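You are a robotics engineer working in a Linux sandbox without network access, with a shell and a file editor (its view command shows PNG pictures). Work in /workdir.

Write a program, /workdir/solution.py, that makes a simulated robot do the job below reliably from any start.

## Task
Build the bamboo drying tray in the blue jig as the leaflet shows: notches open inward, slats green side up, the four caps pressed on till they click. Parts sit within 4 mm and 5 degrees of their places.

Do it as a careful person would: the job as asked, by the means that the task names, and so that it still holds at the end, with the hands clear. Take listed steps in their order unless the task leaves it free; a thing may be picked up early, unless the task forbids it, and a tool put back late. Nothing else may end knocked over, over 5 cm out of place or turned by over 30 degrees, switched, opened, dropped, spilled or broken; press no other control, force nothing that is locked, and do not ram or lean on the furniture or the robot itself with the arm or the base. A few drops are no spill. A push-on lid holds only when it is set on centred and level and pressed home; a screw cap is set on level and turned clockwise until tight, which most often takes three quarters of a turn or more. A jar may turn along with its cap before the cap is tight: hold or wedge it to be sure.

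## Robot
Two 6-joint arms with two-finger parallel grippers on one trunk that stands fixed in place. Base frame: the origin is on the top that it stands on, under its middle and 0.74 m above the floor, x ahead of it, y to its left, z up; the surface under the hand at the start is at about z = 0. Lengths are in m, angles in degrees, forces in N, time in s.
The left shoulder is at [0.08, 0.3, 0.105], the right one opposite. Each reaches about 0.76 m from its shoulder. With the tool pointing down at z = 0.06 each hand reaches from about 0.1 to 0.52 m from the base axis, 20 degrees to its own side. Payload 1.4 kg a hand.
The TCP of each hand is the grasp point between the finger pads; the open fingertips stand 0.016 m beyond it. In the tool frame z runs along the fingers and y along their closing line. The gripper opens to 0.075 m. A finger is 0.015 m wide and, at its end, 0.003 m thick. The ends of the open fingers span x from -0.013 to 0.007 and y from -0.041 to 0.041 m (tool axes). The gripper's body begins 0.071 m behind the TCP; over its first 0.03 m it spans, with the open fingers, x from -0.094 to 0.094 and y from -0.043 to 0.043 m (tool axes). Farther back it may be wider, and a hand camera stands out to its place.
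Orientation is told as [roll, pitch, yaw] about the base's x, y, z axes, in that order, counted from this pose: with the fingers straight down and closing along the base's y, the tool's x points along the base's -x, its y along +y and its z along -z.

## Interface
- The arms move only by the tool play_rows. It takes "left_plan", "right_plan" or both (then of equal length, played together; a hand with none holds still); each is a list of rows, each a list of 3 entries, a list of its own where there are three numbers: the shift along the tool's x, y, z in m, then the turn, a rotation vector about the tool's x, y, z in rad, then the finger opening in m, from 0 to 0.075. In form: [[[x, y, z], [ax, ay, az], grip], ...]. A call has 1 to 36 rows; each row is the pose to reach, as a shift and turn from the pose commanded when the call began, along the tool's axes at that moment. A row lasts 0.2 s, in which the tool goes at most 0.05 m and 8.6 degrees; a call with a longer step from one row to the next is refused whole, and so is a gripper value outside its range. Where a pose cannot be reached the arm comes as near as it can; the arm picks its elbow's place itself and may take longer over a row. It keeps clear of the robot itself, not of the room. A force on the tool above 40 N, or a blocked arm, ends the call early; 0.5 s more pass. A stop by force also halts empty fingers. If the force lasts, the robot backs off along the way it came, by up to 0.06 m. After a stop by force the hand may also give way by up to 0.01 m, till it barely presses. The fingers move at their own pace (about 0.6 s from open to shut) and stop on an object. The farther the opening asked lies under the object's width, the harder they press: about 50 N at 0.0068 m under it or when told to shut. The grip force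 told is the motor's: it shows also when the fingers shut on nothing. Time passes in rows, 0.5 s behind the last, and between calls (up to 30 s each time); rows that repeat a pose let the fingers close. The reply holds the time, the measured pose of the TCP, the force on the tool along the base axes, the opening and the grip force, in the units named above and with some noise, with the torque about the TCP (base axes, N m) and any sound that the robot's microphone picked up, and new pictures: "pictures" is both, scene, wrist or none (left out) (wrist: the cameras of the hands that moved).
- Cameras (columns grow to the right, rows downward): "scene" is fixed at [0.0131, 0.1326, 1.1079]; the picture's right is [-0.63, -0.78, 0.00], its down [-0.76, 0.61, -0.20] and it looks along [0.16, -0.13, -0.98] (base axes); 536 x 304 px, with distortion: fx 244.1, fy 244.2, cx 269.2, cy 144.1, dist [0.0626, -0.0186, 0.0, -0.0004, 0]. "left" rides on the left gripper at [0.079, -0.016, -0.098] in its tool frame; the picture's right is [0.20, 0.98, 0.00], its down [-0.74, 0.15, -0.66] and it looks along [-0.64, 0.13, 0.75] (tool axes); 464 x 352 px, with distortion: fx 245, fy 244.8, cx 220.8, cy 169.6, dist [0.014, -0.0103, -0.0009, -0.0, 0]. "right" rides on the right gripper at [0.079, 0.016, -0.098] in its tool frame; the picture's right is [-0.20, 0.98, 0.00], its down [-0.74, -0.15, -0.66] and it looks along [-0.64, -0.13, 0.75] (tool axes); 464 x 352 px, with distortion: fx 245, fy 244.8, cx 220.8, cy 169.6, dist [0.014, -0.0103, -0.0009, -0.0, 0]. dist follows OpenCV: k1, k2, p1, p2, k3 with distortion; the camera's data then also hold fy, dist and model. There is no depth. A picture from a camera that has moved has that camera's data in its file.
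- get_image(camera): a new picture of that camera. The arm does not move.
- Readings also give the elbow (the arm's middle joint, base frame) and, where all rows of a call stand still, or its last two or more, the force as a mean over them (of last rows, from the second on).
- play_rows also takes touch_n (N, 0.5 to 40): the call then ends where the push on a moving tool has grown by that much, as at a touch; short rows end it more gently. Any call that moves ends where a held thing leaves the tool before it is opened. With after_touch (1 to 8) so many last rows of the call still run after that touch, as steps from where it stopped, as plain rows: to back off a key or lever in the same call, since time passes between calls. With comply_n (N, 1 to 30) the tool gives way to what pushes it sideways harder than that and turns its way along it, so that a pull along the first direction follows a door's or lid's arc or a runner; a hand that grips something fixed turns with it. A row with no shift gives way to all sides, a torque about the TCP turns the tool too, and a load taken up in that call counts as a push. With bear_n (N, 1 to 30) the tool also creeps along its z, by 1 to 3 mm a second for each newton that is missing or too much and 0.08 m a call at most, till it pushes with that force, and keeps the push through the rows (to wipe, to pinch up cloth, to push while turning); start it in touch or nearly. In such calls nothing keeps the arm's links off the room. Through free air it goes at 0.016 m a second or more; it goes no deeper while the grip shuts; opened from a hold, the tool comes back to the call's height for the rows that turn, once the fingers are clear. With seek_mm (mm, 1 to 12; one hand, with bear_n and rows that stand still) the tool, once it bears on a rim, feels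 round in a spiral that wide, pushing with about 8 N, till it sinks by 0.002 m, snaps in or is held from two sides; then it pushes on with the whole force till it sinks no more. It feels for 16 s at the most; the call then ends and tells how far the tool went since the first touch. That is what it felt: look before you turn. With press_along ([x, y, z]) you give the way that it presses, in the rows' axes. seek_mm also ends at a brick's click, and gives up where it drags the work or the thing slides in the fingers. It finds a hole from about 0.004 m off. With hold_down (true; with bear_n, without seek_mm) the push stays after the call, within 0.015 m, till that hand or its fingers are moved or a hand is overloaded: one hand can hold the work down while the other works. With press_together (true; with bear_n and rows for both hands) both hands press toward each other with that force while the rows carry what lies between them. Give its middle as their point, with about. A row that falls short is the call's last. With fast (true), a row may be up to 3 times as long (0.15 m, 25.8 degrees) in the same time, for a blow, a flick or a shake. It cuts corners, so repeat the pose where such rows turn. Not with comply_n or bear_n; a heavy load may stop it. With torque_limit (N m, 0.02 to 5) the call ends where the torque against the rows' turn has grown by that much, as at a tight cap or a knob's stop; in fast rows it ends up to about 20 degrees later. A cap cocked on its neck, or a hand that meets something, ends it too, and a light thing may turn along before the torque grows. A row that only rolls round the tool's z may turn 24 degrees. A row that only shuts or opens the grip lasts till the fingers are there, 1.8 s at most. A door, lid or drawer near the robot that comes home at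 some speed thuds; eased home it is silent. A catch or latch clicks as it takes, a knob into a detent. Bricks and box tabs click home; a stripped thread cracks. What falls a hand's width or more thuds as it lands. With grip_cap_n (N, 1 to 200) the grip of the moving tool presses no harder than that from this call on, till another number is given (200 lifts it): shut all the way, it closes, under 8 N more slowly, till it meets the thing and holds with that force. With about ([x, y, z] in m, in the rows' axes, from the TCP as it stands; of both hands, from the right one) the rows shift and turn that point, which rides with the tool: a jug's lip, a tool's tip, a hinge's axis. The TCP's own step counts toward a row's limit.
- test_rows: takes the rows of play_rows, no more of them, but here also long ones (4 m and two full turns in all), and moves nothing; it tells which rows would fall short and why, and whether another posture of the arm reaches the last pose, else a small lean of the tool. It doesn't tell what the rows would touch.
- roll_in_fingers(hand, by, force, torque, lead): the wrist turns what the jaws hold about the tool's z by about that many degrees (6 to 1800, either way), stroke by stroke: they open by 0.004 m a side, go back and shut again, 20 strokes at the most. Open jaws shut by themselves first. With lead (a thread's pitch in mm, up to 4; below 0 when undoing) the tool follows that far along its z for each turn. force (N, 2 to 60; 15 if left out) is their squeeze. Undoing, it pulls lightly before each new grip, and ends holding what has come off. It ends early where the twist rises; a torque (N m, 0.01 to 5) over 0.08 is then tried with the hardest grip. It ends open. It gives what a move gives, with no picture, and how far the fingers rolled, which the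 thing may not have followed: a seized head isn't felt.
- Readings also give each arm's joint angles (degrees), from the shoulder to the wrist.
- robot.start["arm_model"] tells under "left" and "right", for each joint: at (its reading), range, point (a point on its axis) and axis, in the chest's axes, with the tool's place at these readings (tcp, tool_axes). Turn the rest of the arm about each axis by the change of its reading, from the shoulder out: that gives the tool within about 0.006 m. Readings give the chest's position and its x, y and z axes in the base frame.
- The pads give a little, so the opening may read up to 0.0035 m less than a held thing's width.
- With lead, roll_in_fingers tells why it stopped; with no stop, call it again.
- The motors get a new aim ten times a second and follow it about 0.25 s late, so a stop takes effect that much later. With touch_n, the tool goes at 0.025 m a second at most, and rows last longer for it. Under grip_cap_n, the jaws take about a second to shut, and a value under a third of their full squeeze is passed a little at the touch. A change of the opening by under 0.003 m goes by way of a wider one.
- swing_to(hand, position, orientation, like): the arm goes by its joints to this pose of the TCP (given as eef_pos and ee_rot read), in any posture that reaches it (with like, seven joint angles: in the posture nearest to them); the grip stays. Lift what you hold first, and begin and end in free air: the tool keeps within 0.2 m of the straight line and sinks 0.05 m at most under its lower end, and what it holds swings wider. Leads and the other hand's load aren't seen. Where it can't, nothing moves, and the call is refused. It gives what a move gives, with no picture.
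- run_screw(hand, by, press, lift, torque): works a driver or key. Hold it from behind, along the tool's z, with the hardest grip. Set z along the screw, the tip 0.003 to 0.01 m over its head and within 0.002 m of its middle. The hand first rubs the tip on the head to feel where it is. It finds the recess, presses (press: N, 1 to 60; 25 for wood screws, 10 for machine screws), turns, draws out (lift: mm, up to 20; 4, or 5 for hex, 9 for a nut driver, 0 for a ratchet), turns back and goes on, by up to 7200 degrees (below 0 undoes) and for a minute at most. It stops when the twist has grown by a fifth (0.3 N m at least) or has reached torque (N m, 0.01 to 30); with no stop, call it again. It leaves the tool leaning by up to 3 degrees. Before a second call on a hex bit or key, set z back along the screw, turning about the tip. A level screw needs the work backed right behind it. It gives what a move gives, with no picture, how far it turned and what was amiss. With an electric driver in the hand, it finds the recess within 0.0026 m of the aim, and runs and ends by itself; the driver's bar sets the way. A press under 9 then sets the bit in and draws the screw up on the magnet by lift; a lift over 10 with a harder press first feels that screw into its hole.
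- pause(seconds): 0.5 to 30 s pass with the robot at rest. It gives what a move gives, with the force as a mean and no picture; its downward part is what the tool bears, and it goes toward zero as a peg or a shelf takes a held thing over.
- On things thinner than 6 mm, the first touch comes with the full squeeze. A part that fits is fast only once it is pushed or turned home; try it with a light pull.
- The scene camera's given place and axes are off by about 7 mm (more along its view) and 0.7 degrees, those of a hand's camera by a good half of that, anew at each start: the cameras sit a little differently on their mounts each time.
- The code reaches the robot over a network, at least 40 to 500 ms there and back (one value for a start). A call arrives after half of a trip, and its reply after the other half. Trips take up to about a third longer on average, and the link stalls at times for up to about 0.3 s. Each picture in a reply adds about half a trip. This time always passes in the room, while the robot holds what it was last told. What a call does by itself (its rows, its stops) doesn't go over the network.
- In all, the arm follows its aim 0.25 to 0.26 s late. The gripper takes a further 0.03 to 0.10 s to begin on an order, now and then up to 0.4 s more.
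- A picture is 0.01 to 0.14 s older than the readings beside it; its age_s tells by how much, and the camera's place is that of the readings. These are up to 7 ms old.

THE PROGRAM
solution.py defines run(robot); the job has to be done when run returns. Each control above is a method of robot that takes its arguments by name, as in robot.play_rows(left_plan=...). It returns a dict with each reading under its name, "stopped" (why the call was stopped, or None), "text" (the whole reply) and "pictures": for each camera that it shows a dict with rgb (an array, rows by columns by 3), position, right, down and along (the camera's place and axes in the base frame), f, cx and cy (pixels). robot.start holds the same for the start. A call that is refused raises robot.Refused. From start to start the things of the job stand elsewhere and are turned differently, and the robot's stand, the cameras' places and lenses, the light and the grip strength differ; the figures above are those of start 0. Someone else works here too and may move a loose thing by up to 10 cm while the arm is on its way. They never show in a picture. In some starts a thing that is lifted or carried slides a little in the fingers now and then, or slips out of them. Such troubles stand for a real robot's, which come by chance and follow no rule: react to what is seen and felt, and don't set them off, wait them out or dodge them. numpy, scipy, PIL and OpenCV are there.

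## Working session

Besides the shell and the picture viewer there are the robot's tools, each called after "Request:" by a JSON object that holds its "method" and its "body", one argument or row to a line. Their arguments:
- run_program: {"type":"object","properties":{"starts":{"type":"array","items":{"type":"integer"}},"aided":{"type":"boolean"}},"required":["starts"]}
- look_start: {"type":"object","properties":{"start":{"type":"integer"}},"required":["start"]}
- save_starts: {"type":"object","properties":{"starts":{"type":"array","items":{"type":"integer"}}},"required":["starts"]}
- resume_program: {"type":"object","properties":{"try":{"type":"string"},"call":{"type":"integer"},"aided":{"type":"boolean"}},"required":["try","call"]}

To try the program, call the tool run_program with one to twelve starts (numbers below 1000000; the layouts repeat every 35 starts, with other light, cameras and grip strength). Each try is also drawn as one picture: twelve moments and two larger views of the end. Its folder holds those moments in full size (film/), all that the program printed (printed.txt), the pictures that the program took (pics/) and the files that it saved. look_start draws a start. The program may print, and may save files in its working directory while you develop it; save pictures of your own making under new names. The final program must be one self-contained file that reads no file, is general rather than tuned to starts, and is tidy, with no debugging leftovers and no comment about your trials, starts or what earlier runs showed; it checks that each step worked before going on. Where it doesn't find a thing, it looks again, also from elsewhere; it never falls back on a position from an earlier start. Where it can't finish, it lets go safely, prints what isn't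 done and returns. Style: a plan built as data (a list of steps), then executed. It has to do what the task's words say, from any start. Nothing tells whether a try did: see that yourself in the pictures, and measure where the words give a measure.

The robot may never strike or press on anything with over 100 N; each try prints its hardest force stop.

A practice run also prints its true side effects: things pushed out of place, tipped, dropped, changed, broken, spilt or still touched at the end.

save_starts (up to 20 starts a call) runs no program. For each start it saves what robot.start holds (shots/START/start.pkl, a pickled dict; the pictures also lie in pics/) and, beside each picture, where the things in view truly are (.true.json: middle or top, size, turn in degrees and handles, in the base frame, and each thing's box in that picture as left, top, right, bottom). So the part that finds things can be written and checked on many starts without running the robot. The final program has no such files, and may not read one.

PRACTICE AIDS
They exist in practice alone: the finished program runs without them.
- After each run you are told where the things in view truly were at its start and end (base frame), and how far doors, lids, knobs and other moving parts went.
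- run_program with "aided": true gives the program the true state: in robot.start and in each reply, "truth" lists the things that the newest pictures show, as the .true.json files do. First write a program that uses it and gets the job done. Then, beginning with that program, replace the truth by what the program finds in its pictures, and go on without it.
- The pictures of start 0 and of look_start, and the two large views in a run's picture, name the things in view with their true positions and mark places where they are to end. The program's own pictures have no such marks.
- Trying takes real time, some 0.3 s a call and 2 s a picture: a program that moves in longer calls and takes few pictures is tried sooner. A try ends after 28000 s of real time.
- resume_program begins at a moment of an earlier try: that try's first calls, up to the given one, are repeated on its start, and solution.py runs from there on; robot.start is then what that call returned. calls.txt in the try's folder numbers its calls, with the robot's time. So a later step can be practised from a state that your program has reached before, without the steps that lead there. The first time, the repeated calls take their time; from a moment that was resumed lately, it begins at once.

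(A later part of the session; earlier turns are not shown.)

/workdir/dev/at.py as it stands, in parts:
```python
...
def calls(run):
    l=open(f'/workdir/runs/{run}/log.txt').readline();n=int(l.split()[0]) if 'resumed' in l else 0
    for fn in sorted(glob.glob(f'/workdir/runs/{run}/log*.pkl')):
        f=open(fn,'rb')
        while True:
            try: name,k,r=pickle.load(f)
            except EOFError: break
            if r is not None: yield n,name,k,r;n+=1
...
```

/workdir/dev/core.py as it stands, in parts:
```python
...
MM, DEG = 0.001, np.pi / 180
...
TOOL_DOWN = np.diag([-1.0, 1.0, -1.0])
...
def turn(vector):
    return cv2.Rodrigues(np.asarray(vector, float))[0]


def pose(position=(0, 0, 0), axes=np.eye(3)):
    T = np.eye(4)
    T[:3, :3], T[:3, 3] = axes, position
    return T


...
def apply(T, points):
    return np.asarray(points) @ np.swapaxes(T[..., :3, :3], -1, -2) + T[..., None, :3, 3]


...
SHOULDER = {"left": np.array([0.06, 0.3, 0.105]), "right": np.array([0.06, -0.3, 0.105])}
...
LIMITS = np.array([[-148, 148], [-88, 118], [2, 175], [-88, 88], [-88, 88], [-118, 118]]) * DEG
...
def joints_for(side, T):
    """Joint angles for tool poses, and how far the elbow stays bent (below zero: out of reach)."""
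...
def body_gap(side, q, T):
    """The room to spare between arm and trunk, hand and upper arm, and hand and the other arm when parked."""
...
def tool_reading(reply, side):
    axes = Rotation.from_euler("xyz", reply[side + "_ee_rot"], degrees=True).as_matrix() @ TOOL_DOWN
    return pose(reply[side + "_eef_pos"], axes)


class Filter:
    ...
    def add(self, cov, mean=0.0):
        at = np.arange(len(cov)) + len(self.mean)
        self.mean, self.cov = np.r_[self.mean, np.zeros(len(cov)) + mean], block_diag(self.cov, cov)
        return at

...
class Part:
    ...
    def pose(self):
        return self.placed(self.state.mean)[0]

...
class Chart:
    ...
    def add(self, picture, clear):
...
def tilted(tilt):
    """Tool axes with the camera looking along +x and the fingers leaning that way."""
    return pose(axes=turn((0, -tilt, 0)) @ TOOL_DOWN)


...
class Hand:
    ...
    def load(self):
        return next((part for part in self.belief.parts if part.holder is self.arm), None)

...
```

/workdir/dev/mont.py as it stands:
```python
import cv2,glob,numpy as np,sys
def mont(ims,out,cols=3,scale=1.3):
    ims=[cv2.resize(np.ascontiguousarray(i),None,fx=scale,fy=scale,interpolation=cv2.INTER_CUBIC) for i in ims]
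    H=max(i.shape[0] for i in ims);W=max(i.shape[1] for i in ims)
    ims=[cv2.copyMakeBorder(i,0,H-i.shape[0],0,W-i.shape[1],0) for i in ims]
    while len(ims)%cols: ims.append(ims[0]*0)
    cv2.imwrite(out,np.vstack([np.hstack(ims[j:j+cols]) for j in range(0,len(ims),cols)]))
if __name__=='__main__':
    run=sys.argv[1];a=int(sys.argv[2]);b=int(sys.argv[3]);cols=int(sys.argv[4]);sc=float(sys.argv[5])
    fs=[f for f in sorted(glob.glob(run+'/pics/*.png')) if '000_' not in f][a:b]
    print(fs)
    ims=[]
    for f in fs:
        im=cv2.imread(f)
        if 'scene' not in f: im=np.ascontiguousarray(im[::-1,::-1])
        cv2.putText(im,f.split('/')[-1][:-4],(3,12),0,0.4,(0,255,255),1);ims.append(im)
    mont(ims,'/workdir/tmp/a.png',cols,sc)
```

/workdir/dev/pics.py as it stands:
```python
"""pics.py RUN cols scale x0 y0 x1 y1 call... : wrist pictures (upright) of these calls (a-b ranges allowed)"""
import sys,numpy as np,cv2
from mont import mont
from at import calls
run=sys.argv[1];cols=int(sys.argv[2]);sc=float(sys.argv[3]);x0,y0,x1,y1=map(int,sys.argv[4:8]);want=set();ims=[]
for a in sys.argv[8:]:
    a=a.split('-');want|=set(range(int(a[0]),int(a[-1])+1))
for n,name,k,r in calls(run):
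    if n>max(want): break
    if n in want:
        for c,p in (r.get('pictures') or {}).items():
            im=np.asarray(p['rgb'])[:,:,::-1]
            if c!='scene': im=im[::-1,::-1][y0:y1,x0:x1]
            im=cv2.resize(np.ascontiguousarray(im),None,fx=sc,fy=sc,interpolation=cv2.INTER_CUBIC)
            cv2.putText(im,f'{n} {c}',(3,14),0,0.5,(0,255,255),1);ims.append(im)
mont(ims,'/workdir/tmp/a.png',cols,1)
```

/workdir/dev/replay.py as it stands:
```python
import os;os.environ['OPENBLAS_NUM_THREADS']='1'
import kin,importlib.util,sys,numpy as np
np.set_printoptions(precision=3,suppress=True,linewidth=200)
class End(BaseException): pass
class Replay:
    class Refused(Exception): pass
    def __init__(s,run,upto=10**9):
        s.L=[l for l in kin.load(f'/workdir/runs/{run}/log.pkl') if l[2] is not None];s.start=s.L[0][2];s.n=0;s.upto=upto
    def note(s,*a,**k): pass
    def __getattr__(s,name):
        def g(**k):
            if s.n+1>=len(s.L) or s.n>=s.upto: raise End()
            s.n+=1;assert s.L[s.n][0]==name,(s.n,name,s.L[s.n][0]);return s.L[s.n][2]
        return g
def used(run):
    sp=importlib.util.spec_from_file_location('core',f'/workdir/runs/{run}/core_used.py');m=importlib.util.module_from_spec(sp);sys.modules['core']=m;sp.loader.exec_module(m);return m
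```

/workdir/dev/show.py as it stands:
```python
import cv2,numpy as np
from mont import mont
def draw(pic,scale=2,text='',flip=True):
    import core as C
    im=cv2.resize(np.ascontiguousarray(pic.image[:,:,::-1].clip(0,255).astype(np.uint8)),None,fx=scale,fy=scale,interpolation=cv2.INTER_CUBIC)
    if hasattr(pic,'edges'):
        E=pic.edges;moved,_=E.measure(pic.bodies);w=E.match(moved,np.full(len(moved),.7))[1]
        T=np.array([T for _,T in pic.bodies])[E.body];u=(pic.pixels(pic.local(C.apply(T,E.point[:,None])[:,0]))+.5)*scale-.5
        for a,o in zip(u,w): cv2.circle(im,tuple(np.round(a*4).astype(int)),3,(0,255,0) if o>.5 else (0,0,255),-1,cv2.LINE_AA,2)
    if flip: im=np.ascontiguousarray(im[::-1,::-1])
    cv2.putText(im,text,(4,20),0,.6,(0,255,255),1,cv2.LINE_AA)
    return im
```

```bash
cd /workdir/dev; cat k1.py k3.py k4.py | cut -c1-260; grep -h -B1 "at grasp again" ../runs/019_start*/log.txt | grep -v settle | cut -c1-6,19-100 | head -0; for f in ../runs/019_start*/log.txt; do grep "at grasp" $f | grep -B1 again | cut -c1-5,19-90 | tr '\n' ' ' | sed 's/--/\n/g' ; echo; done | grep . | cut -c1-200
```

```text
import sys
from at import *
run,N=sys.argv[1],int(sys.argv[2])
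C=core_of(run)
orig=C.Hand.play
def play(self,path,*a,**k):
    n=self.robot.n
    if n==N-1:
        print('bias',np.degrees(self.bias).round(2),'q',np.degrees(self.arm.q).round(1))
        for q in path:
            T=self.arm.tool_at(q);o=C.apply(T,self.outline());j=C.apply(T,C.jaw_points(0.012))
            print(np.degrees(q).round(1),(T[:3,3]*1000).round(0),'low %.0f'%(o[:,2].min()*1000),'tips %.0f'%(j[:,2].min()*1000))
    return orig(self,path,*a,**k)
C.Hand.play=play
at(run,N,C)
import sys,glob,os,pickle,re
from at import calls
import numpy as np
rows=[]
for d in sorted(glob.glob('/workdir/runs/01[279]_*')):
    run=os.path.basename(d)
    if not os.path.exists(d+'/log.txt') or not glob.glob(d+'/log*.pkl'): continue
    try:
      for n,name,k,r in calls(run):
        if name!='play_rows': continue
        s='left' if 'left_plan' in k else 'right'
        m=re.search(r'would meet (the [a-z\' ]+)|hand on (the [a-z\' ]+)|(blocked)',r['text'])
        rows.append((run,n,s,r[s+'_eef_pos'],r[s+'_ee_rot'],r[s+'_joint angles'],r[s+'_wrist_force'],m and m.group(0),r[s+'_gripper_width']))
    except Exception as e: print(run,e)
pickle.dump(rows,open('../tmp/rows.pkl','wb'))
for r in rows:
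    if r[7]: print(*r)
J=np.array([r[5] for r in rows]);print(len(J),np.sort(J[:,3])[-25:])
for r in sorted(rows,key=lambda r:-r[5][3])[:14]: print(*r)
import pickle,numpy as np
from core import *
rows=pickle.load(open('../tmp/rows.pkl','rb'));out=[]
for run,n,s,p,e,q,F,m,w in rows:
    T=pose(p,Rotation.from_euler('xyz',e,degrees=True).as_matrix()@TOOL_DOWN);sg=np.sign(SHOULDER[s][1])
    def box(P):
        d=np.abs(P-[.06,.3*sg,0])-[.036,.1,.06];return (np.linalg.norm(np.maximum(d,0),axis=1)+np.minimum(d.max(1),0)).min()
    cam=apply(T,[[.079,-.016*sg,-.098]]);j=apply(T,jaw_points(w));b=apply(T,BODY_POINTS[20:])
    out.append((run,n,s,m,round(box(cam),3),round(box(j),3),round(box(b),3),'camtrunk',round(np.hypot(*cam[0,:2]),3),'bodytrunk',round(np.hypot(*b[:,:2].T).min(),3),cam[0].round(3),F[2]))
for o in out:
    if o[3] and 'body' in o[3]: print(*o)
for k in (4,5,6,8,10):
    print(k)
    for o in sorted(out,key=lambda o:o[k])[:9]: print(*o)
  92    at grasp [ 2.8  0.7  2.9  0.1 -0.7 -0.2]   93    at grasp again [ 3.   0.5  0.5 -0.1 -0.8 -0.2] 
  139    at grasp [ 1.2 -0.2  2.6  0.  -0.3  0.2]  140    at grasp again [ 0.6 -0.1 -0.3 -0.1 -0.3 -0. ] 
  252    at grasp [ 0.9  1.1  4.   0.7 -0.1  0.1]  253    at grasp again [-0.   1.1 -0.6  0.6 -0.1  0.1] 
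  408    at grasp [ 0.  -0.2  4.3 -0.  -0.4 -0. ]  409    at grasp again [ 0.2 -0.1  1.7  0.  -0.4  0.2] 
  37    at grasp [ 0.3  0.5  2.8  0.1 -0.2  0.2]   38    at grasp again [ 0.9  0.9  1.4  0.2 -0.3  0.2]   52    at grasp [ 1.   1.   4.2  0.3 -0.6 -0. ]   53    at grasp again [ 0.9  1.3 -0.7  0.4 -0.
   86    at grasp [ 1.4  0.1  2.  -0.1 -0.5 -0. ]   87    at grasp again [ 2.2 -0.4  0.5 -0.1 -0.8 -0.2] 
  119    at grasp [ 0.2  1.8  3.4  0.6 -0.3  0.1]  120    at grasp again [ 0.6  0.7 -0.2  0.5 -0.1  0. ] 
  164    at grasp [ 0.7 -0.5  3.1 -0.  -0.5  0. ]  165    at grasp again [ 1.2  0.2 -0.3  0.1 -0.4  0.3] 
  353    at grasp [-0.1 -0.6  2.1 -0.  -0.3  0.2]  354    at grasp again [ 0.4  0.4  1.4  0.1 -0.3  0.3]  372    at grasp [ 0.6 -0.4  2.2 -0.1 -0.4  0. ]  373    at grasp again [ 0.1  0.3 -0.7 -0.1 -0
  44    at grasp [ 1.5  0.   2.8 -0.3 -0.4  0.1]   45    at grasp again [ 2.  -0.7  0.8 -0.5 -0.7  0.1] 
   99    at grasp [ 2.3  0.7  3.5  0.2 -0.6 -0. ]  100    at grasp again [ 2.2  0.4  0.5  0.2 -0.5 -0. ]  111    at grasp [ 0.3  0.6  4.3  0.  -0.1 -0.1]  112    at grasp again [ 1.4  0.9  0.1  0.3 -0
  145    at grasp [ 0.9  1.   4.8  0.1 -0.4  0.3]  146    at grasp again [ 1.3  0.6 -0.   0.2 -0.7  0.2] 
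  175    at grasp [-1.1 -0.2  2.8 -0.  -0.4 -0. ]  176    at grasp again [ 0.6 -0.3 -0.2 -0.3 -0.6 -0.1] 
  235    at grasp [ 1.3 -1.1  2.3 -0.  -0.2  0.1]  236    at grasp again [ 0.7 -1.  -0.6 -0.  -0.3  0. ] 
  306    at grasp [-0.3  0.2  2.1 -0.1 -0.2 -0. ]  307    at grasp again [ 2.2 -0.2 -0.9 -0.1 -0.6 -0. ]  324    at grasp [ 2.  -1.9  2.3 -0.2 -0.4 -0. ]  325    at grasp again [ 1.6 -1.8  0.8 -0.3 -0
  474    at grasp [ 1.5 -0.5  3.6 -0.2 -0.4  0.2]  475    at grasp again [ 0.5 -0.8 -2.5 -0.2 -0.4  0.1] 
  34    at grasp [ 0.7  0.8  2.  -0.  -0.3  0.1]   35    at grasp again [ 0.1 -0.4 -0.9 -0.2 -0.1  0.1] 
  107    at grasp [ 1.2 -0.8  2.6 -0.1 -0.4 -0.3]  108    at grasp again [ 1.5 -0.9  0.4 -0.2 -0.6 -0.1] 
  169    at grasp [ 0.9  1.2  3.   0.3 -0.2  0.1]  170    at grasp again [ 1.6  1.1  0.   0.4 -0.5 -0.1]  183    at grasp [ 0.9  1.5  3.8  0.4 -0.2  0.1]  184    at grasp again [ 0.9  1.  -0.1  0.3 -0
  278    at grasp [ 0.1  0.3  6.  -0.1 -0.5 -0.1]  279    at grasp again [ 1.2 -0.3  2.2 -0.2 -0.9 -0.2]  285    at grasp [ 1.7 -0.4  3.6 -0.1 -0.6  0.2]  286    at grasp again [ 0.6 -0.5 -0.4 -0.1 -0
  428    at grasp [ 1.8  1.1  4.1  0.1 -0.5  0.1]  429    at grasp again [ 2.4  1.2 -2.1  0.2 -0.7  0.1]  446    at grasp [ 1.3 -1.3  3.7 -0.  -0.5 -0.4]  447    at grasp again [ 0.5 -1.3 -0.2 -0.  -0
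  34    at grasp [ 0.1  0.7  2.4  0.1 -0.  -0. ]   35    at grasp again [ 0.6  0.2 -0.4 -0.1 -0.2  0.1] 
   95    at grasp [-0.7 -0.1  2.7  0.  -0.1 -0.2]   96    at grasp again [ 1.9 -0.6  0.6  0.  -0.7 -0.1] 
  173    at grasp [ 1.3 -0.6  2.3 -0.1 -0.6 -0.1]  174    at grasp again [ 2.5  0.   0.9 -0.2 -0.8 -0. ]  190    at grasp [ 1.2 -0.9  3.3 -0.1 -0.5 -0.1]  191    at grasp again [ 0.8 -0.6 -0.1 -0.1 -0
  311    at grasp [ 1.3  0.6  2.9  0.2 -0.4 -0.1]  312    at grasp again [ 0.9 -0.2 -2.  -0.1 -0.3 -0. ] 
  37    at grasp [ 0.2 -0.2  2.2 -0.1 -0.3 -0. ]   38    at grasp again [ 0.2 -0.5  0.4 -0.1 -0.3  0.1] 
   86    at grasp [ 1.1 -1.   2.2 -0.3 -0.3  0. ]   87    at grasp again [ 1.  -1.4  0.8 -0.4 -0.3 -0. ] 
  123    at grasp [ 1.7  1.   2.9  0.1 -0.5  0. ]  124    at grasp again [ 0.8 -0.4 -0.3  0.1 -0.3 -0. ]  138    at grasp [ 1.5  1.6  2.   0.4 -0.3  0.1]  139    at grasp again [ 1.1  2.   0.5  0.4 -0
  259    at grasp [-0.4 -0.   2.1 -0.3 -0.1  0. ]  260    at grasp again [-0.1 -1.7  0.8 -0.6 -0.3  0. ]  276    at grasp [-1.4 -0.3  2.9 -0.3  0.1 -0.1]  277    at grasp again [-0.8 -1.1  1.3 -0.6 -0
  423    at grasp [ 0.6  0.3  2.7  0.  -0.3  0.1]  424    at grasp again [ 0.8  0.4  0.2 -0.1 -0.3 -0.2] 
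  499    at grasp [ 0.5 -0.2  4.9 -0.  -0.5  0.1]  500    at grasp again [ 0.3 -0.5 -1.8 -0.  -0.4 -0.1] 
  55    at grasp [ 1.1  1.2  4.5  0.4 -0.6  0.1]   56    at grasp again [ 0.5  0.9 -0.6  0.4 -0.4  0.1]   81    at grasp [ 2.6 -0.4  2.3 -0.3 -0.5  0.1]   82    at grasp again [ 3.1 -0.1  0.4 -0.3 -0.
  129    at grasp [ 0.5  0.8  2.3  0.1 -0.1 -0. ]  130    at grasp again [ 1.1  1.2 -0.6  0.2 -0.4 -0. ]  144    at grasp [ 0.3  1.5  2.2  0.4 -0.3 -0.2]  145    at grasp again [-0.1  0.7  0.   0.2 -0
  173    at grasp [ 0.2 -0.8  2.3  0.  -0.3 -0.1]  174    at grasp again [ 0.4  0.1  1.  -0.1 -0.4 -0.1] 
  215    at grasp [ 1.2 -0.5  2.5 -0.  -0.5  0.1]  216    at grasp again [ 1.1 -0.5  0.1 -0.  -0.7 -0.2] 
  304    at grasp [ 0.5 -1.5  2.4 -0.3 -0.3 -0.1]  305    at grasp again [ 1.3 -2.1  0.6 -0.4 -0.6 -0. ]  320    at grasp [ 1.6 -0.2  2.6 -0.1 -0.2 -0.1]  321    at grasp again [ 0.9 -1.2  0.9 -0.2 -0
  403    at grasp [ 0.5  0.3  2.4  0.1 -0.   0. ]  404    at grasp again [ 1.2  0.6  1.3 -0.  -0.3 -0. ] 
  50    at grasp [ 2.1  0.6  2.3  0.3 -0.6  0. ]   51    at grasp again [ 0.9 -0.3  0.6  0.1 -0.3 -0. ] 
  156    at grasp [ 1.6  0.3  3.5 -0.  -0.8  0.1]  157    at grasp again [ 3.1  0.3  0.2  0.1 -1.  -0. ]  184    at grasp [ 0.5 -0.3  2.3 -0.3 -0.2 -0.1]  185    at grasp again [ 0.4 -0.2 -0.1 -0.3 -0
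  230    at grasp [ 0.7  1.8  2.   0.2 -0.  -0.1]  231    at grasp again [ 1.   0.8 -0.3  0.2 -0.1 -0. ] 
  291    at grasp [ 1.4 -0.8  6.1 -0.2 -0.7 -0. ]  292    at grasp again [ 3.1 -0.5  1.1 -0.3 -0.7  0.1] 
  354    at grasp [ 1.  -0.6  2.2 -0.3 -0.5  0.2]  355    at grasp again [ 1.2 -1.7  0.7 -0.4 -0.5 -0.1]  378    at grasp [ 1.8  0.3  2.2  0.1 -0.5  0.1]  379    at grasp again [ 1.6  0.4  0.7  0.2 -0
  627    at grasp [ 1.4  0.   3.3 -0.  -0.4  0.1]  628    at grasp again [ 1.3  0.1 -2.1 -0.1 -0.5 -0.2] 
  35    at grasp [ 2.6 -2.1  3.5 -0.4 -1.  -0.2]   36    at grasp again [-0.  -0.6  0.8 -0.2 -0.4 -0.2] 
   57    at grasp [-0.7  0.   2.7  0.2 -0.1  0.3]   58    at grasp again [ 0.4  0.1 -0.6  0.3 -0.2  0.2] 
  158    at grasp [ 1.7  0.2  3.2  0.  -0.5  0.2]  159    at grasp again [ 2.3  0.6 -0.1  0.2 -0.6  0. ] 
  337    at grasp [ 0.7 -0.4  2.1 -0.2 -0.4  0.1]  338    at grasp again [ 0.2 -0.3 -0.4  0.  -0.2  0. ] 
  416    at grasp [ 0.7 -0.5  3.8 -0.2 -0.5  0.1]  417    at grasp again [ 1.  -0.7 -0.1 -0.2 -0.4 -0.1]  430    at grasp [ 1.5 -0.2  2.7 -0.2 -0.5  0. ]  431    at grasp again [ 1.1 -0.3  1.3 -0.1 -0
  34    at grasp [ 0.5  0.3  4.3  0.2 -0.4 -0. ]   35    at grasp again [ 0.8  0.4 -0.5  0.2 -0.5 -0.2]   49    at grasp [ 0.3 -0.9  2.7  0.2  0.  -0.3]   50    at grasp again [ 0.6 -0.8 -1.2  0.1 -0.
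   81    at grasp [ 2.2 -0.   3.6 -0.1 -0.7 -0.1]   82    at grasp again [ 2.4 -0.2  0.7 -0.1 -0.8 -0.1] 
  109    at grasp [ 0.8 -2.   2.9 -0.5 -0.3  0.1]  110    at grasp again [ 0.3 -1.4  0.5 -0.4 -0.2  0.1]  131    at grasp [ 0.4  1.2  2.8  0.1 -0.2  0.1]  132    at grasp again [ 1.   1.5  0.2  0.3 -0
  200    at grasp [ 0.8 -1.4  2.3 -0.  -0.4 -0.2]  201    at grasp again [ 1.2 -0.8 -0.4 -0.1 -0.5 -0.2] 
  274    at grasp [ 1.6 -0.7  5.9 -0.2 -0.2  0. ]  275    at grasp again [ 0.8  1.5  0.4 -0.1 -0.4  0.1] 
  306    at grasp [ 0.3 -1.3  2.4 -0.4 -0.3  0.1]  307    at grasp again [ 0.6 -1.2  0.7 -0.3 -0.4 -0.2] 
  412    at grasp [ 1.5  1.   2.9 -0.1 -0.3 -0. ]  413    at grasp again [ 1.   0.2 -0.6 -0.  -0.4 -0.2] 
  48    at grasp [ 0.4 -0.3  3.4 -0.1 -0.4  0.1]   49    at grasp again [ 2.1 -0.6 -0.1 -0.  -0.8 -0.1] 
  111    at grasp [ 1.   1.7  2.4  0.6 -0.3 -0.1]  112    at grasp again [ 0.   1.2  0.4  0.5 -0.2 -0. ] 
  140    at grasp [ 0.3  0.9  2.9  0.2 -0.2  0.1]  141    at grasp again [ 0.5  0.4 -0.1  0.3 -0.2 -0. ]  155    at grasp [-1.3  0.9  3.3  0.1 -0.1  0.2]  156    at grasp again [-0.8  1.8 -0.6  0.4 -0
  183    at grasp [ 0.3  1.2  3.7  0.2 -0.2  0.1]  184    at grasp again [ 0.5  0.5 -0.8  0.3 -0.3  0.2] 
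  222    at grasp [ 1.3 -0.3  2.1 -0.1 -0.4  0.3]  223    at grasp again [ 1.3 -0.5 -0.2 -0.2 -0.3  0.1] 
  296    at grasp [ 0.8 -1.   2.9 -0.4 -0.2 -0.2]  297    at grasp again [ 0.8 -1.5  0.8 -0.3 -0.3 -0.2]  312    at grasp [ 1.2 -0.6  2.3 -0.2 -0.4  0.3]  313    at grasp again [ 1.1 -1.8  0.8 -0.4 -0
  377    at grasp [ 1.6  0.7  7.7  0.3 -0.7 -0.1]  378    at grasp again [ 2.   1.2 -0.6  0.2 -0.6 -0.1] 
 110    at grasp [ 2.6 -0.4  6.4  0.  -0.7  0.1]  111    at grasp again [ 2.8 -0.1  0.1  0.  -0.8  0.1]  131    at grasp [ 0.3  2.3  3.   0.6 -0.1 -0.1]  132    at grasp again [ 0.1  1.6 -0.3  0.5 -0.
  223    at grasp [ 0.7  0.3  2.2  0.1 -0.3  0.1]  224    at grasp again [-0.  -0.3  0.7  0.1 -0.3 -0. ] 
```

```bash
cd /workdir/dev; cat > m1.py <<'E'
import glob,os,pickle,numpy as np
from at import calls
from core import *
out=[]
for d in sorted(glob.glob('/workdir/runs/019_*')):
    run=os.path.basename(d);P={};last=None
    for n,name,k,r in calls(run):
        if n==0: P={s:tool_reading(r,s) for s in SHOULDER};last=r;continue
        if name=='swing_to': P[k['hand']]=tool_reading(last,k['hand'])
        if name=='play_rows':
            s='left' if 'left_plan' in k else 'right';rows=k[s+'_plan']
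            Ts=np.array([P[s]]+[P[s]@pose(a,turn(b)) for a,b,_ in rows]);P[s]=Ts[-1];Q=joints_for(s,Ts)[0]
            q=joints_for(s,tool_reading(r,s))[0]
            still=np.abs(Q[-1]-Q[max(-3,-len(Q))]).max()<1.2*DEG
            out.append((run,n,s,np.degrees(q-Q[-1]),still,bool(r['stopped'] or 'out of reach' in r['text'] or 'bear_n' in k),np.degrees(np.diff(Q,axis=0)),Ts[:,2,3],np.linalg.norm((tool_reading(r,s)-P[s])[:3,3])))
        if name!='get_image': last=r
pickle.dump(out,open('../tmp/m1.pkl','wb'))
E
python3 m1.py; cat > m2.py <<'E'
import pickle,numpy as np
out=pickle.load(open('../tmp/m1.pkl','rb'))
ok=[o for o in out if o[4] and not o[5]]
E=np.array([np.abs(o[3]) for o in ok]);print(len(out),len(ok),np.percentile(E,[50,99,99.8],axis=0).round(1))
for o in sorted(ok,key=lambda o:-np.abs(o[3]).max())[:22]: print(o[0],o[1],o[2],o[3].round(1),round(o[8]*1000))
print('moving',[(o[0][-2:],o[1],np.abs(o[3]).max().round(1)) for o in sorted([o for o in out if not o[4] and not o[5]],key=lambda o:-np.abs(o[3]).max())[:6]])
rows=sum(len(o[6]) for o in out)
for lim in (3,3.5,4,5): print(lim,rows,sum(np.maximum(np.ceil(np.abs(o[6][:,1:3]).max(1)/lim),1).sum() for o in out)/rows)
E
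python3 m2.py
```

```text
5376 4874 [[ 0.1  0.3  0.3  0.2  0.1  0.1]
 [ 0.7  1.5  1.7  1.3  0.8  0.8]
 [ 6.6  2.6  2.4  3.  26.5  3.8]]
019_start57 225 left [ 8.2 -2.2 -1.4 -0.4 28.2  5.3] 141
019_start57 226 left [ 7.9 -2.4 -1.6 -0.3 28.1  4.8] 139
019_start57 227 left [ 6.6 -2.5 -1.6  0.1 28.   4.1] 131
019_start57 224 left [ 7.1 -3.3 -1.8  1.3 27.5  5.1] 134
019_start57 223 left [ 7.1 -3.3 -2.   1.6 27.4  5. ] 134
019_start57 222 left [ 7.1 -3.3 -1.8  1.7 27.2  5.2] 134
019_start57 234 left [ 6.7 -2.1 -1.4 -3.3 26.7  2.8] 125
019_start57 230 left [ 6.5 -2.1 -1.7 -2.2 26.6  3.2] 125
019_start57 228 left [ 6.7 -2.2 -1.2 -1.9 26.6  3.8] 126
019_start57 229 left [ 6.6 -2.2 -1.4 -2.1 26.6  3.3] 125
019_start57 235 left [ 6.6 -1.8 -2.  -2.4 26.5  3. ] 125
019_start57 231 left [ 6.6 -2.1 -1.6 -3.  26.5  3.5] 125
019_start57 236 left [ 6.6 -1.9 -2.  -2.5 26.5  3. ] 125
019_start57 237 left [ 6.6 -2.2 -1.4 -3.2 26.4  3.2] 125
019_start57 221 left [ 6.8 -3.4 -1.6  1.6 26.2  5.1] 129
019_start57 238 left [ 6.4 -2.1 -1.6 -3.3 26.1  2.8] 123
019_start57 232 left [ 7.9 -1.  -1.8 -3.9 25.6  4. ] 130
019_start57 233 left [ 7.5 -1.4 -1.6 -4.2 25.6  3.5] 127
019_start57 220 left [ 6.3 -3.1 -1.5  1.7 25.2  4.8] 122
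019_start57 219 left [ 6.2 -2.8 -0.7  1.3 24.1  4.5] 117
019_start52 294 left [-0.2 -2.6  3.5 -4.7  0.  -0. ] 15
019_start52 289 left [ 0.  -2.5  3.6 -4.1  0.5 -0.2] 11
moving [('36', 143, np.float64(1.8)), ('52', 279, np.float64(1.8)), ('69', 195, np.float64(1.6)), ('59', 238, np.float64(1.6)), ('52', 207, np.float64(1.5)), ('57', 162, np.float64(1.4))]
3 88818 1.1038865995631517
3.5 88818 1.070447431826882
4 88818 1.0496746155058658
5 88818 1.025501587516044
```

```bash
cd /workdir/dev; cat > m3.py <<'E'
from core import *
for tilt in (-35,-25,-15,0,10,20,36,51):
    row=[]
    for z in (0.10,0.11,0.12,0.13):
        r=np.arange(0.05,0.75,0.005);T=np.array([pose((0.06+x,0.3,z))@tilted(tilt*DEG) for x in r]);q,b=joints_for('left',T)
        room=np.minimum(np.minimum(q-LIMITS[:,0],LIMITS[:,1]-q).min(-1),np.minimum(b-10*DEG,4*body_gap('left',q,T)));ok=r[room>1*DEG]
        row.append((float(ok.min().round(3)),float(ok.max().round(3)),len(ok)) if len(ok) else None)
    print(tilt,row)
E
python3 m3.py; python3 k4.py | cut -c1-170 | head -42
```

```text
-35 [None, None, None, None]
-25 [(0.15, 0.185, 8), None, None, None]
-15 [(0.155, 0.285, 27), (0.155, 0.265, 23), (0.15, 0.235, 18), None]
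0 [(0.17, 0.405, 48), (0.165, 0.395, 47), (0.16, 0.385, 46), (0.155, 0.37, 44)]
10 [(0.18, 0.47, 59), (0.175, 0.46, 58), (0.17, 0.455, 58), (0.165, 0.445, 57)]
20 [(0.195, 0.515, 65), (0.19, 0.51, 65), (0.185, 0.505, 65), (0.175, 0.5, 66)]
36 [(0.225, 0.59, 74), (0.22, 0.585, 74), (0.215, 0.58, 74), (0.21, 0.575, 74)]
51 [(0.235, 0.66, 86), (0.235, 0.655, 85), (0.235, 0.65, 84), (0.23, 0.645, 84)]
017_start54 368 left would meet the robot's body 0.014 0.092 0.043 camtrunk 0.239 bodytrunk 0.078 [0.109 0.213 0.065] 1.6
017_start60 239 left would meet the robot's body 0.057 0.029 0.033 camtrunk 0.236 bodytrunk 0.061 [0.127 0.198 0.108] 3.1
019_start40 266 left would meet the robot's body 0.01 0.106 0.046 camtrunk 0.225 bodytrunk 0.067 [0.105 0.199 0.064] 0.7
019_start52 305 left hand on the robot's body 0.094 0.015 0.037 camtrunk 0.259 bodytrunk 0.092 [0.117 0.231 0.151] 6.8
019_start52 326 left would meet the robot's body 0.106 0.017 0.035 camtrunk 0.252 bodytrunk 0.085 [0.118 0.222 0.163] 28.8
019_start52 330 left would meet the robot's body 0.164 0.05 0.014 camtrunk 0.099 bodytrunk 0.094 [-0.043  0.089  0.161] 1.6
4
019_start39 266 right None 0.01 0.099 0.046 camtrunk 0.416 bodytrunk 0.402 [ 0.091 -0.406  0.068] 1.5
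019_start39 267 right None 0.01 0.099 0.045 camtrunk 0.416 bodytrunk 0.402 [ 0.091 -0.406  0.068] 0.7
019_start40 265 left None 0.01 0.106 0.047 camtrunk 0.225 bodytrunk 0.067 [0.104 0.2   0.067] 0.4
019_start40 266 left would meet the robot's body 0.01 0.106 0.046 camtrunk 0.225 bodytrunk 0.067 [0.105 0.199 0.064] 0.7
017_start54 367 left None 0.014 0.092 0.043 camtrunk 0.239 bodytrunk 0.078 [0.109 0.213 0.065] -0.6
017_start54 368 left would meet the robot's body 0.014 0.092 0.043 camtrunk 0.239 bodytrunk 0.078 [0.109 0.213 0.065] 1.6
019_start39 265 right None 0.021 0.099 0.055 camtrunk 0.417 bodytrunk 0.402 [ 0.091 -0.407  0.079] -0.1
019_start39 268 right None 0.031 0.098 0.063 camtrunk 0.415 bodytrunk 0.402 [ 0.091 -0.405  0.09 ] -2.3
017_start54 372 left None 0.032 0.084 0.059 camtrunk 0.176 bodytrunk 0.087 [0.025 0.174 0.079] 1.3
5
019_start52 305 left hand on the robot's body 0.094 0.015 0.037 camtrunk 0.259 bodytrunk 0.092 [0.117 0.231 0.151] 6.8
019_start52 326 left would meet the robot's body 0.106 0.017 0.035 camtrunk 0.252 bodytrunk 0.085 [0.118 0.222 0.163] 28.8
019_start52 325 left None 0.109 0.02 0.041 camtrunk 0.245 bodytrunk 0.076 [0.12  0.213 0.167] 13.6
017_start60 237 left None 0.086 0.023 0.042 camtrunk 0.242 bodytrunk 0.067 [0.129 0.205 0.139] 1.4
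019_start52 304 left None 0.095 0.026 0.042 camtrunk 0.247 bodytrunk 0.077 [0.121 0.215 0.152] 15.8
017_start60 238 left None 0.058 0.029 0.034 camtrunk 0.235 bodytrunk 0.06 [0.127 0.198 0.109] 1.4
017_start60 239 left would meet the robot's body 0.057 0.029 0.033 camtrunk 0.236 bodytrunk 0.061 [0.127 0.198 0.108] 3.1
017_start62 218 left None 0.109 0.036 0.045 camtrunk 0.299 bodytrunk 0.121 [0.17  0.246 0.141] 1.2
017_start62 219 left None 0.109 0.036 0.045 camtrunk 0.299 bodytrunk 0.121 [0.17  0.246 0.141] 2.1
6
019_start52 330 left would meet the robot's body 0.164 0.05 0.014 camtrunk 0.099 bodytrunk 0.094 [-0.043  0.089  0.161] 1.6
017_start38 227 right None 0.058 0.04 0.024 camtrunk 0.194 bodytrunk 0.091 [-0.033 -0.191  0.068] 0.9
017_start38 228 right None 0.058 0.056 0.025 camtrunk 0.194 bodytrunk 0.091 [-0.032 -0.191  0.068] 0.9
017_start60 245 left None 0.051 0.062 0.025 camtrunk 0.244 bodytrunk 0.074 [0.146 0.195 0.065] 2.9
017_start62 221 left None 0.083 0.045 0.025 camtrunk 0.297 bodytrunk 0.12 [0.169 0.245 0.099] 0.4
017_start62 222 left None 0.083 0.051 0.025 camtrunk 0.297 bodytrunk 0.12 [0.169 0.245 0.099] 0.0
019_start66 275 left None 0.056 0.046 0.026 camtrunk 0.288 bodytrunk 0.114 [0.146 0.248 0.084] 0.5
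019_start66 276 left None 0.055 0.051 0.026 camtrunk 0.288 bodytrunk 0.114 [0.146 0.248 0.084] 0.0
017_start60 243 left None 0.051 0.046 0.027 camtrunk 0.243 bodytrunk 0.073 [0.146 0.194 0.067] 2.4
8
019_start59 22 right None 0.207 0.099 0.093 camtrunk 0.078 bodytrunk 0.078 [-0.031 -0.071  0.213] 1.6
019_start59 23 right None 0.207 0.099 0.093 camtrunk 0.078 bodytrunk 0.078 [-0.031 -0.071  0.213] 1.8
019_start40 426 right None 0.145 0.096 0.088 camtrunk 0.085 bodytrunk 0.084 [ 0.012 -0.084  0.147] 1.2
019_start40 425 right None 0.157 0.089 0.096 camtrunk 0.086 bodytrunk 0.086 [ 0.014 -0.085  0.167] 2.7
019_start40 427 right None 0.132 0.095 0.08 camtrunk 0.086 bodytrunk 0.084 [ 0.012 -0.086  0.125] 1.0
```

```bash
cd /workdir/dev; cat > m4.py <<'E'
import pickle,numpy as np
from core import *
rows=pickle.load(open('../tmp/rows.pkl','rb'));out=[]
for run,n,s,p,e,q,F,m,w in rows:
    T=pose(p,Rotation.from_euler('xyz',e,degrees=True).as_matrix()@TOOL_DOWN)
    P=apply(T,[[0,0,0],[.079,0,-.098],[-.06,0,-.07]]);d=np.linalg.norm(np.maximum(np.abs(np.c_[P[:,0]-.06,np.abs(P[:,1])-.3,P[:,2]])-[.036,.1,.06],0),axis=1)
    out.append((run[:3]+run[9:],n,s[0],m,d.round(3),np.round(p,3),round(min(d-[.055,.02,.05]),3)))
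for o in out:
    if o[3] and 'body' in o[3]: print(*o)
print()
seen=set()
for o in sorted(out,key=lambda o:o[-1]):
    if o[-1]<0.012 and (o[0],o[1]//12) not in seen: seen.add((o[0],o[1]//12));print(*o)
E
python3 m4.py | cut -c1-150; ls ../tmp/lay*.pkl | head -3; cat t4.py | head -30 | cut -c1-220; cat fake.py | cut -c1-240
```

```text
01754 368 l would meet the robot's body [0.109 0.029 0.133] [0.099 0.091 0.029] 0.009
01760 239 l would meet the robot's body [0.071 0.065 0.107] [0.047 0.128 0.039] 0.016
01940 266 l would meet the robot's body [0.124 0.025 0.145] [0.091 0.076 0.035] 0.005
01952 305 l hand on the robot's body [0.034 0.095 0.112] [0.038 0.169 0.074] -0.021
01952 326 l would meet the robot's body [0.036 0.108 0.105] [0.054 0.165 0.07 ] -0.019
01952 330 l would meet the robot's body [0.087 0.158 0.053] [-0.004  0.118  0.044] 0.003

01952 305 l hand on the robot's body [0.034 0.095 0.112] [0.038 0.169 0.074] -0.021
01952 326 l would meet the robot's body [0.036 0.108 0.105] [0.054 0.165 0.07 ] -0.019
01936 251 r None [0.052 0.157 0.09 ] [0.143 0.177 0.043] -0.003
01936 254 r None [0.052 0.156 0.078] [0.144 0.178 0.026] -0.003
01939 266 r None [0.113 0.024 0.142] [ 0.208 -0.42   0.02 ] 0.004
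01940 265 l None [0.123 0.024 0.145] [0.09  0.077 0.038] 0.004
01754 372 l None [0.109 0.026 0.144] [0.1   0.091 0.019] 0.006
01760 237 l None [0.063 0.091 0.12 ] [0.05  0.138 0.066] 0.008
01754 367 l None [0.109 0.029 0.133] [0.099 0.091 0.029] 0.009
01762 223 l None [0.065 0.107 0.111] [0.138 0.15  0.045] 0.01
01966 277 l None [0.066 0.08  0.114] [0.128 0.143 0.04 ] 0.011
../tmp/lay0.pkl
../tmp/lay1.pkl
../tmp/lay10.pkl
"""planner on true layouts"""
from replay import *
import time,pickle,json
from core import *
from shapes import truth_bodies
from t2 import cimg,mark
from show import *
class R: pass
def layout(i):
    fn=f'/workdir/tmp/lay{i}.pkl'
    if os.path.exists(fn): return pickle.load(open(fn,'rb'))
    st=pickle.load(open(f'../shots/{i}/start.pkl','rb'));r=R();r.start=st;r.get_image=lambda camera:st
    e=Eyes(r);T=squared(e.scene_chart().find('jig')[0][1]);T=pose(T[:3,3])
    for a in e.belief.arms.values(): a.anchor=inverse(T)@a.anchor
    ch=e.scene_chart();W=e.belief.arms['right'].base_pose()
    tb=[(k,W@T) for k,T in truth_bodies(json.load(open(f'../shots/{i}/pics/000_scene.true.json'))['things'])]
    for k,T in tb:
        if e.belief.missing(k): e.belief.missing(k)[0].put(T,on_table(0,0))
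    fo=ch.foreign()
    for s,T in ch.find('cap',e.belief.parts):
        if len([1 for k,_ in tb if k=='cap'])<4 and abs(T[1,3])<.36 and -.2<T[0,3]<.33 and fo[cells_of(T[:3,3])]==0 and Room(e.belief,fo).clearance(T[None],np.array([[0,0,.005]]),.03)[0]>.02: tb.append(('cap',T))
    pickle.dump((W,tb,ch.bare()|(ch.sharp==0),fo),open(fn,'wb'));return layout(i)
SL={'batten':[flat(0,y,0,.012) for y in(-PIN_Y,PIN_Y)],'rail':[flat(x,0,np.sign(x)*np.pi/2,.026) for x in(-PIN_X,PIN_X)],'slat':[flat(0,k*PITCH,0,.036) for k in range(-4,5)],
 'strip':[flat(x,0,np.pi/2,.046) for x in(-PIN_X,PIN_X)],'cap':[flat(x,y,0,.056) for x in(-PIN_X,PIN_X) for y in(-PIN_Y,PIN_Y)]}
if __name__=='__main__':
  for i in map(int,sys.argv[1:]):
    W,tb,bare,fo=layout(i);st=pickle.load(open(f'../shots/{i}/start.pkl','rb'));B=Belief(st,W);bare=bare.astype(np.uint8);t=time.time()
    for k,T in tb:
        if B.missing(k): B.missing(k)[0].put(T,on_table(0,0));cover(bare,apply(T,box_corners(k,.012)),1)
    out=[]
"""kinematic stand-in with flat rendering: only for catching coding errors. usage: fake.py layout [drop:pick:form | slide:pick | move:pick ...]"""
from replay import *
import time,pickle,copy
import core
from core import *
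RGB=np.linalg.inv(np.array([[0.3,0.5,0.2],[1,-1,0],[0.5,0.5,-1]]).T)
def layout(i): return pickle.load(open(f'/workdir/tmp/lay{i}.pkl','rb'))
class Fake:
    class Refused(Exception): pass
    def __init__(s,i,events=()):
        s.start=pickle.load(open(f'../shots/{i}/start.pkl','rb'));s.W,tb,_,_=layout(i);s.n=0;s.np=0;s.t=0;s.events=[e.split(':') for e in events];s.picks=0;s.since=0;s.flip=i%2
        s.things=[[UPRIGHT['jig'],np.eye(4),None]]+[[UPRIGHT[k],T,None] for k,T in tb]
        while sum(t[0].kind=='cap' for t in s.things)<4: s.things.append([UPRIGHT['cap'],flat(-.135,-.05*len(s.things)+.9,0),None])
        s.T={h:tool_reading(s.start,h) for h in SHOULDER};s.w={h:.075 for h in SHOULDER};s.g=dict(s.w)
        s.mount={h:inverse(s.T[h])@Picture(s.start['pictures'][h]).pose for h in SHOULDER};s.rng=np.random.default_rng(0);s.rays={}
        s.start=dict(s.start);s.start['pictures']=dict(s.start['pictures'],**{h:s.render(h) for h in SHOULDER})
    def world(s,t): return s.W@s.T[t[2]]@t[1] if t[2] else t[1]
    def render(s,h):
        s.np+=1;d=dict(s.start['pictures'][h]);C=s.T[h]@s.mount[h];d.update(position=C[:3,3],right=C[:3,0],down=C[:3,1],along=C[:3,2])
        p=Picture(d);p.pose=s.W@C;w,H=p.size
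        if h not in s.rays: s.rays[h]=p.rays(np.mgrid[0:H,0:w][::-1].reshape(2,-1).T*1.)
        bodies=[(t[0].shape,s.world(t)) for t in s.things]
        for o in {h}|{t[2] for t in s.things if t[2]}: tool=s.W@s.T[o];bodies+=[*zip(FINGERS[o],[tool@pose((0,k*s.w[o]/2,0)) for k in(1,-1)]),(PALM,tool)]
        near,paint,facing,_=p.cast(bodies,s.rays[h]);c=shaded(paint,facing)
        d['rgb']=(cv2.GaussianBlur((np.exp(c@RGB)-6).reshape(H,w,3),(0,0),.7)+s.rng.normal(0,1.5,(H,w,3))).clip(0,255).astype(np.uint8);return d
    def get_image(s,camera): return {'pictures':{camera:s.start['pictures']['scene'] if camera=='scene' else s.render(camera)}}
    def swing_to(s,hand,**k): return s.play_rows(**{hand+'_plan':[[[0,0,0],[0,0,0],s.g[hand]]]})
    def rest(s,t):
        U=s.world(t)@t[0].upright;t[2]=None
        if t[0].kind=='cap':
            z=U[:3,2];f=FORMS['cap'][0 if z[2]>.7 else 2 if z[2]<-.7 else 1];T=flat(*apply(U,[[0,0,.009]])[0,:2],np.arctan2(z[1],z[0]),U[2,3] if z[2]>.99 else 0)
        else: f,T=max(((f,U@w@inverse(f.upright)) for f in FORMS[t[0].kind] for w in UPRIGHT[t[0].kind].likes),key=lambda a:a[1][2,2])
        z=T[2,3];lv=np.array([0,.012]+[LEVEL[f.kind]]);t[:2]=f,levelled(T,lv[np.abs(lv-z).argmin()])
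    def play_rows(s,pictures=None,left_plan=None,right_plan=None,**k):
        s.n+=1;h='left' if left_plan else 'right';rows=left_plan or right_plan;assert len(rows)<=36;T0=last=s.T[h];heard=stopped=None;s.t+=.2*len(rows)+.8
        held=[t for t in s.things if t[2]==h];low=1
        for sh,ro,g in rows:
            T=T0@pose(sh,turn(ro));d=step_to(last,T);assert np.linalg.norm(d[:3])<.05 and np.linalg.norm(d[3:])<8.6*DEG and 0<=g<=.075,d;last=T
            if held: low=min(low,(s.W@T@held[0][1])[2,3])
            q,bent=joints_for(h,T)
            if bent<0 or (q<LIMITS[:,0]-DEG).any() or (q>LIMITS[:,1]+DEG).any(): print('!! out of reach',np.degrees(q))
            if body_gap(h,q,T)<-.005: print('!! body',body_gap(h,q,T))
            o='left' if h=='right' else 'right';pts=lambda T,w:apply(T,np.vstack([jaw_points(w),BODY_POINTS]))
            if np.linalg.norm(T[:3,3]-s.T[o][:3,3])<.35:
                dist=cKDTree(pts(s.T[o],s.w[o])).query(pts(T,s.w[h]))[0].min()
                if dist<.012: print('!! hands',round(dist,3))
        s.T[h]=T;tool=s.W@T;s.g[h]=g
        if held and g>s.w[h]: s.rest(held[0]);held=[]
        if held and held[0][0].kind=='cap':
            P=s.world(held[0])[:3,3];cl=[i for i,t in enumerate(s.things) if t is held[0]][0]%2
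            if np.abs(np.abs(P[:2])-[PIN_X,PIN_Y]).max()<.004 and ['mute',str(s.picks)] not in s.events and cl==int((P[0]>0)^(P[1]>0 and s.flip)):
                if 'bear_n' in k or (low<.054 and s.rng.random()<.5): heard='snap'
        if not held and g<s.w[h]:
            for t in s.things[1:]:
                for f,way in ([(UPRIGHT[t[0].kind],t[0].upright)] if t[2] else [(t[0],np.eye(4))]):
                    M=s.world(t)@way;p=apply(inverse(M)@tool,[PAD+[0,0,.004]])[0];L,Wd,H=f.size
                    if abs(p[0])<L/2 and abs(p[1])<s.w[h]/2 and 0<p[2]<H+.001 and g<Wd<s.w[h]: t[:]=f,clamped(inverse(tool)@M,f),h;held=[t];s.picks+=1;s.since=s.n
        for e in list(s.events):
            if int(e[1])==s.picks and s.n==s.since+1 and held and e[0] in('drop','slide'):
                s.events.remove(e);t=held[0];print('!! EVENT',e,t[0].kind)
                if e[0]=='drop': t[:]=FORMS[t[0].kind][int(e[2])],levelled(s.world(t),0)@flat(.005,.004,.1),None;held=[];stopped='left the tool'
                else: t[1]=pose((0,0,.004))@pivot(10)@t[1]
        s.w[h]=held[0][0].width-.001 if held else g
        r={'stopped':stopped,'text':'','heard':heard,'pictures':{h:s.render(h)} if pictures and not stopped else {}}
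        for h in SHOULDER: r.update({h+'_eef_pos':s.T[h][:3,3],h+'_ee_rot':Rotation.from_matrix(s.T[h][:3,:3]@TOOL_DOWN).as_euler('xyz',degrees=True),h+'_gripper_width':s.w[h],h+'_wrist_force':[0,0,0],h+'_joint angles':[0]*7})
        return r
if __name__=='__main__':
    f=Fake(int(sys.argv[1]),sys.argv[2:]);t=time.time();core.log=lambda *w,quiet=False:quiet or print(f.n,f.picks,round(time.time()-t),'|',*w,flush=True);core.run(f);print('calls',f.n,'pics',f.np,'simtime',f.t,'cpu',time.time()-t)
```

```bash
cd /workdir; grep -h "  steady (" runs/019_start*/log.txt | cut -c19-120 | sort -t'(' -k3 | awk '{printf "%s;", $0} NR%2==0{print ""}' | sed 's/np.float64//g; s/array//g; s/ \+/ /g' | head -20; grep -A3 "  steady (" runs/019_start40/log.txt runs/019_start49/log.txt | grep -A2 "steady (np.float64(3" | cut -c12-330 | head -12
```

```text
 steady ((0.6), ([-0.072, 0.091, 0.071]), 20); steady ((0.6), ([-0.073, 0.09 , 0.071]), 20);
 steady ((0.6), ([-0.073, 0.09 , 0.071]), 20); steady ((0.6), ([-0.073, 0.091, 0.071]), 20);
 steady ((0.6), ([0.071, 0.088, 0.071]), 20); steady ((0.6), ([0.071, 0.089, 0.071]), 20);
 steady ((0.6), ([0.071, 0.089, 0.071]), 20); steady ((0.6), ([0.071, 0.091, 0.071]), 20);
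 steady ((0.6), ([0.071, 0.091, 0.071]), 20); steady ((0.6), ([0.071, 0.091, 0.071]), 20);
 steady ((0.6), ([0.071, 0.091, 0.071]), 20); steady ((0.6), ([0.072, 0.089, 0.071]), 20);
 steady ((0.6), ([0.072, 0.09 , 0.071]), 20); steady ((0.6), ([0.072, 0.09 , 0.071]), 20);
 steady ((0.6), ([0.072, 0.09 , 0.071]), 20); steady ((0.6), ([0.072, 0.091, 0.071]), 20);
 steady ((0.6), ([0.072, 0.091, 0.071]), 20); steady ((0.6), ([0.072, 0.091, 0.071]), 20);
 steady ((0.6), ([0.072, 0.091, 0.071]), 20); steady ((0.6), ([0.072, 0.091, 0.071]), 20);
 steady ((0.6), ([0.073, 0.092, 0.071]), 28); steady ((0.6), ([0.074, 0.093, 0.071]), 20);
 steady ((0.7), ([-0.073, 0.088, 0.071]), 20); steady ((0.7), ([0.071, 0.089, 0.071]), 20);
 steady ((0.8), ([-0.071, 0.09 , 0.071]), 10); steady ((0.8), ([-0.071, 0.091, 0.071]), 10);
 steady ((0.8), ([-0.072, 0.091, 0.071]), 10); steady ((0.8), ([-0.072, 0.091, 0.071]), 20);
 steady ((1.1), ([0.072, 0.096, 0.07 ]), 47); steady ((1.1), ([0.072, 0.096, 0.07 ]), 47);
 steady ((1.2), ([-0.067, 0.095, 0.069]), 51); steady ((1.4), ([-0.067, 0.091, 0.069]), 51);
 steady ((2.5), ([-0.07 , 0.098, 0.074]), 54); steady ((3.4), ([ 0.069, -0.088, 0.07 ]), 42);
 steady ((3.6), ([ 0.068, -0.059, 0.071]), 42);art40/log.txt: 416   1778  2829|   steady (np.float64(3.4), array([ 0.069, -0.088,  0.07 ]), 42)
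art40/log.txt- 417   1781  2835|    STOP out of reach  : [[1.0, 0.0, 0.0], [0.0, 1.0, 0.0], [0.0, 0.0, 1.0]]
art40/log.txt- 418   1782  2837| PRINT While trying to fit the cap at x = +0.072, y = -0.132 of the jig: the left arm was stopped: out of reach

art49/log.txt: 392   1643  2647|   steady (np.float64(3.6), array([ 0.068, -0.059,  0.071]), 42)
art49/log.txt- 393   1646  2654|    STOP out of reach  : [[1.0, 0.0, 0.0], [0.0, 1.0, 0.0], [0.0, 0.0, 1.0]]
art49/log.txt- 394   1647  2656| PRINT While trying to fit the cap at x = +0.072, y = -0.132 of the jig: the left arm was stopped: out of reach
```

```bash
cd /workdir; awk '$1>=221 && $1<=229' runs/019_start46/log.txt | grep -v "  try\|  trial" | cut -c1-6,19-190;  awk '$1>=240 && $1<=247' runs/019_start46/log.txt | grep -v "  try\|  trial\|settle\|look" | cut -c1-6,19-190; cd dev; python3 pics.py 019_start46 4 0.9 0 0 464 352 222-228 241-247
```

```text
 222      look 0.91 [0.9] took 0 182
 223      settle [ 0.07 -0.5   1.49 -0.9  -0.23  0.02] [-0.5  0.4 -2.7]
 223      look 0.86 [0.84] took 0 95
 224      settle [ 0.    0.36 -0.58  0.22  0.06 -0.13] [ 0.6 -0.2 -0.5]
 224     at grasp [ 0.6 -0.2 -0.5 -0.1 -0.   0.1]
 225     width 0.0119
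 226      look 0.82 [0.76, 0.7] took 0 25
 226      in hand [-0.5  0.5 -0.   0.2  0.1  0.2]
 227      look 0.68 [0.64, 0.69, 0.54, 0.68, 0.44, 0.31, 0.37, 0.4] took 0 25
 227      in hand [ 0.3 -0.1  0.1 -0.1 -0.1 -0. ]
 228      settle [-0.04 -0.17 -0.47  0.41 -0.01  0.  ] [ 0.2 -1.4  3.7]
 228      look 0.70 [0.81] took 0 16
 228      in hand [-0.1 -0.1  0.  -0.  -0.  -0. ]
 228     laid [[-0.3, -1.1, 1.8], [-0.0, -1.1, 1.3]]
 240     FOUND
 240   fit the slat at x = +0.000, y = +0.108 of the jig: fit right cost 0.0 form 0 tilt 20 at 0.026 opening 0.026 from [0.161 0.144 0.   ]
 243     at grasp [ 0.  -1.5  0.9 -0.2  0.1 -0.1]
 244     width 0.0118
 245      in hand [-0.2 -0.5 -1.5 -0.3 -0.   0.2]
 246      in hand [ 0.2  0.  -0.2 -0.3  0.   0. ]
 246     steady None
 247      in hand [ 0.1  0.  -0.4 -0.1 -0.1  0.1]
 247     miss [[-0.7, 0.6, -0.4], [-0.7, 0.2, 0.1]]
```

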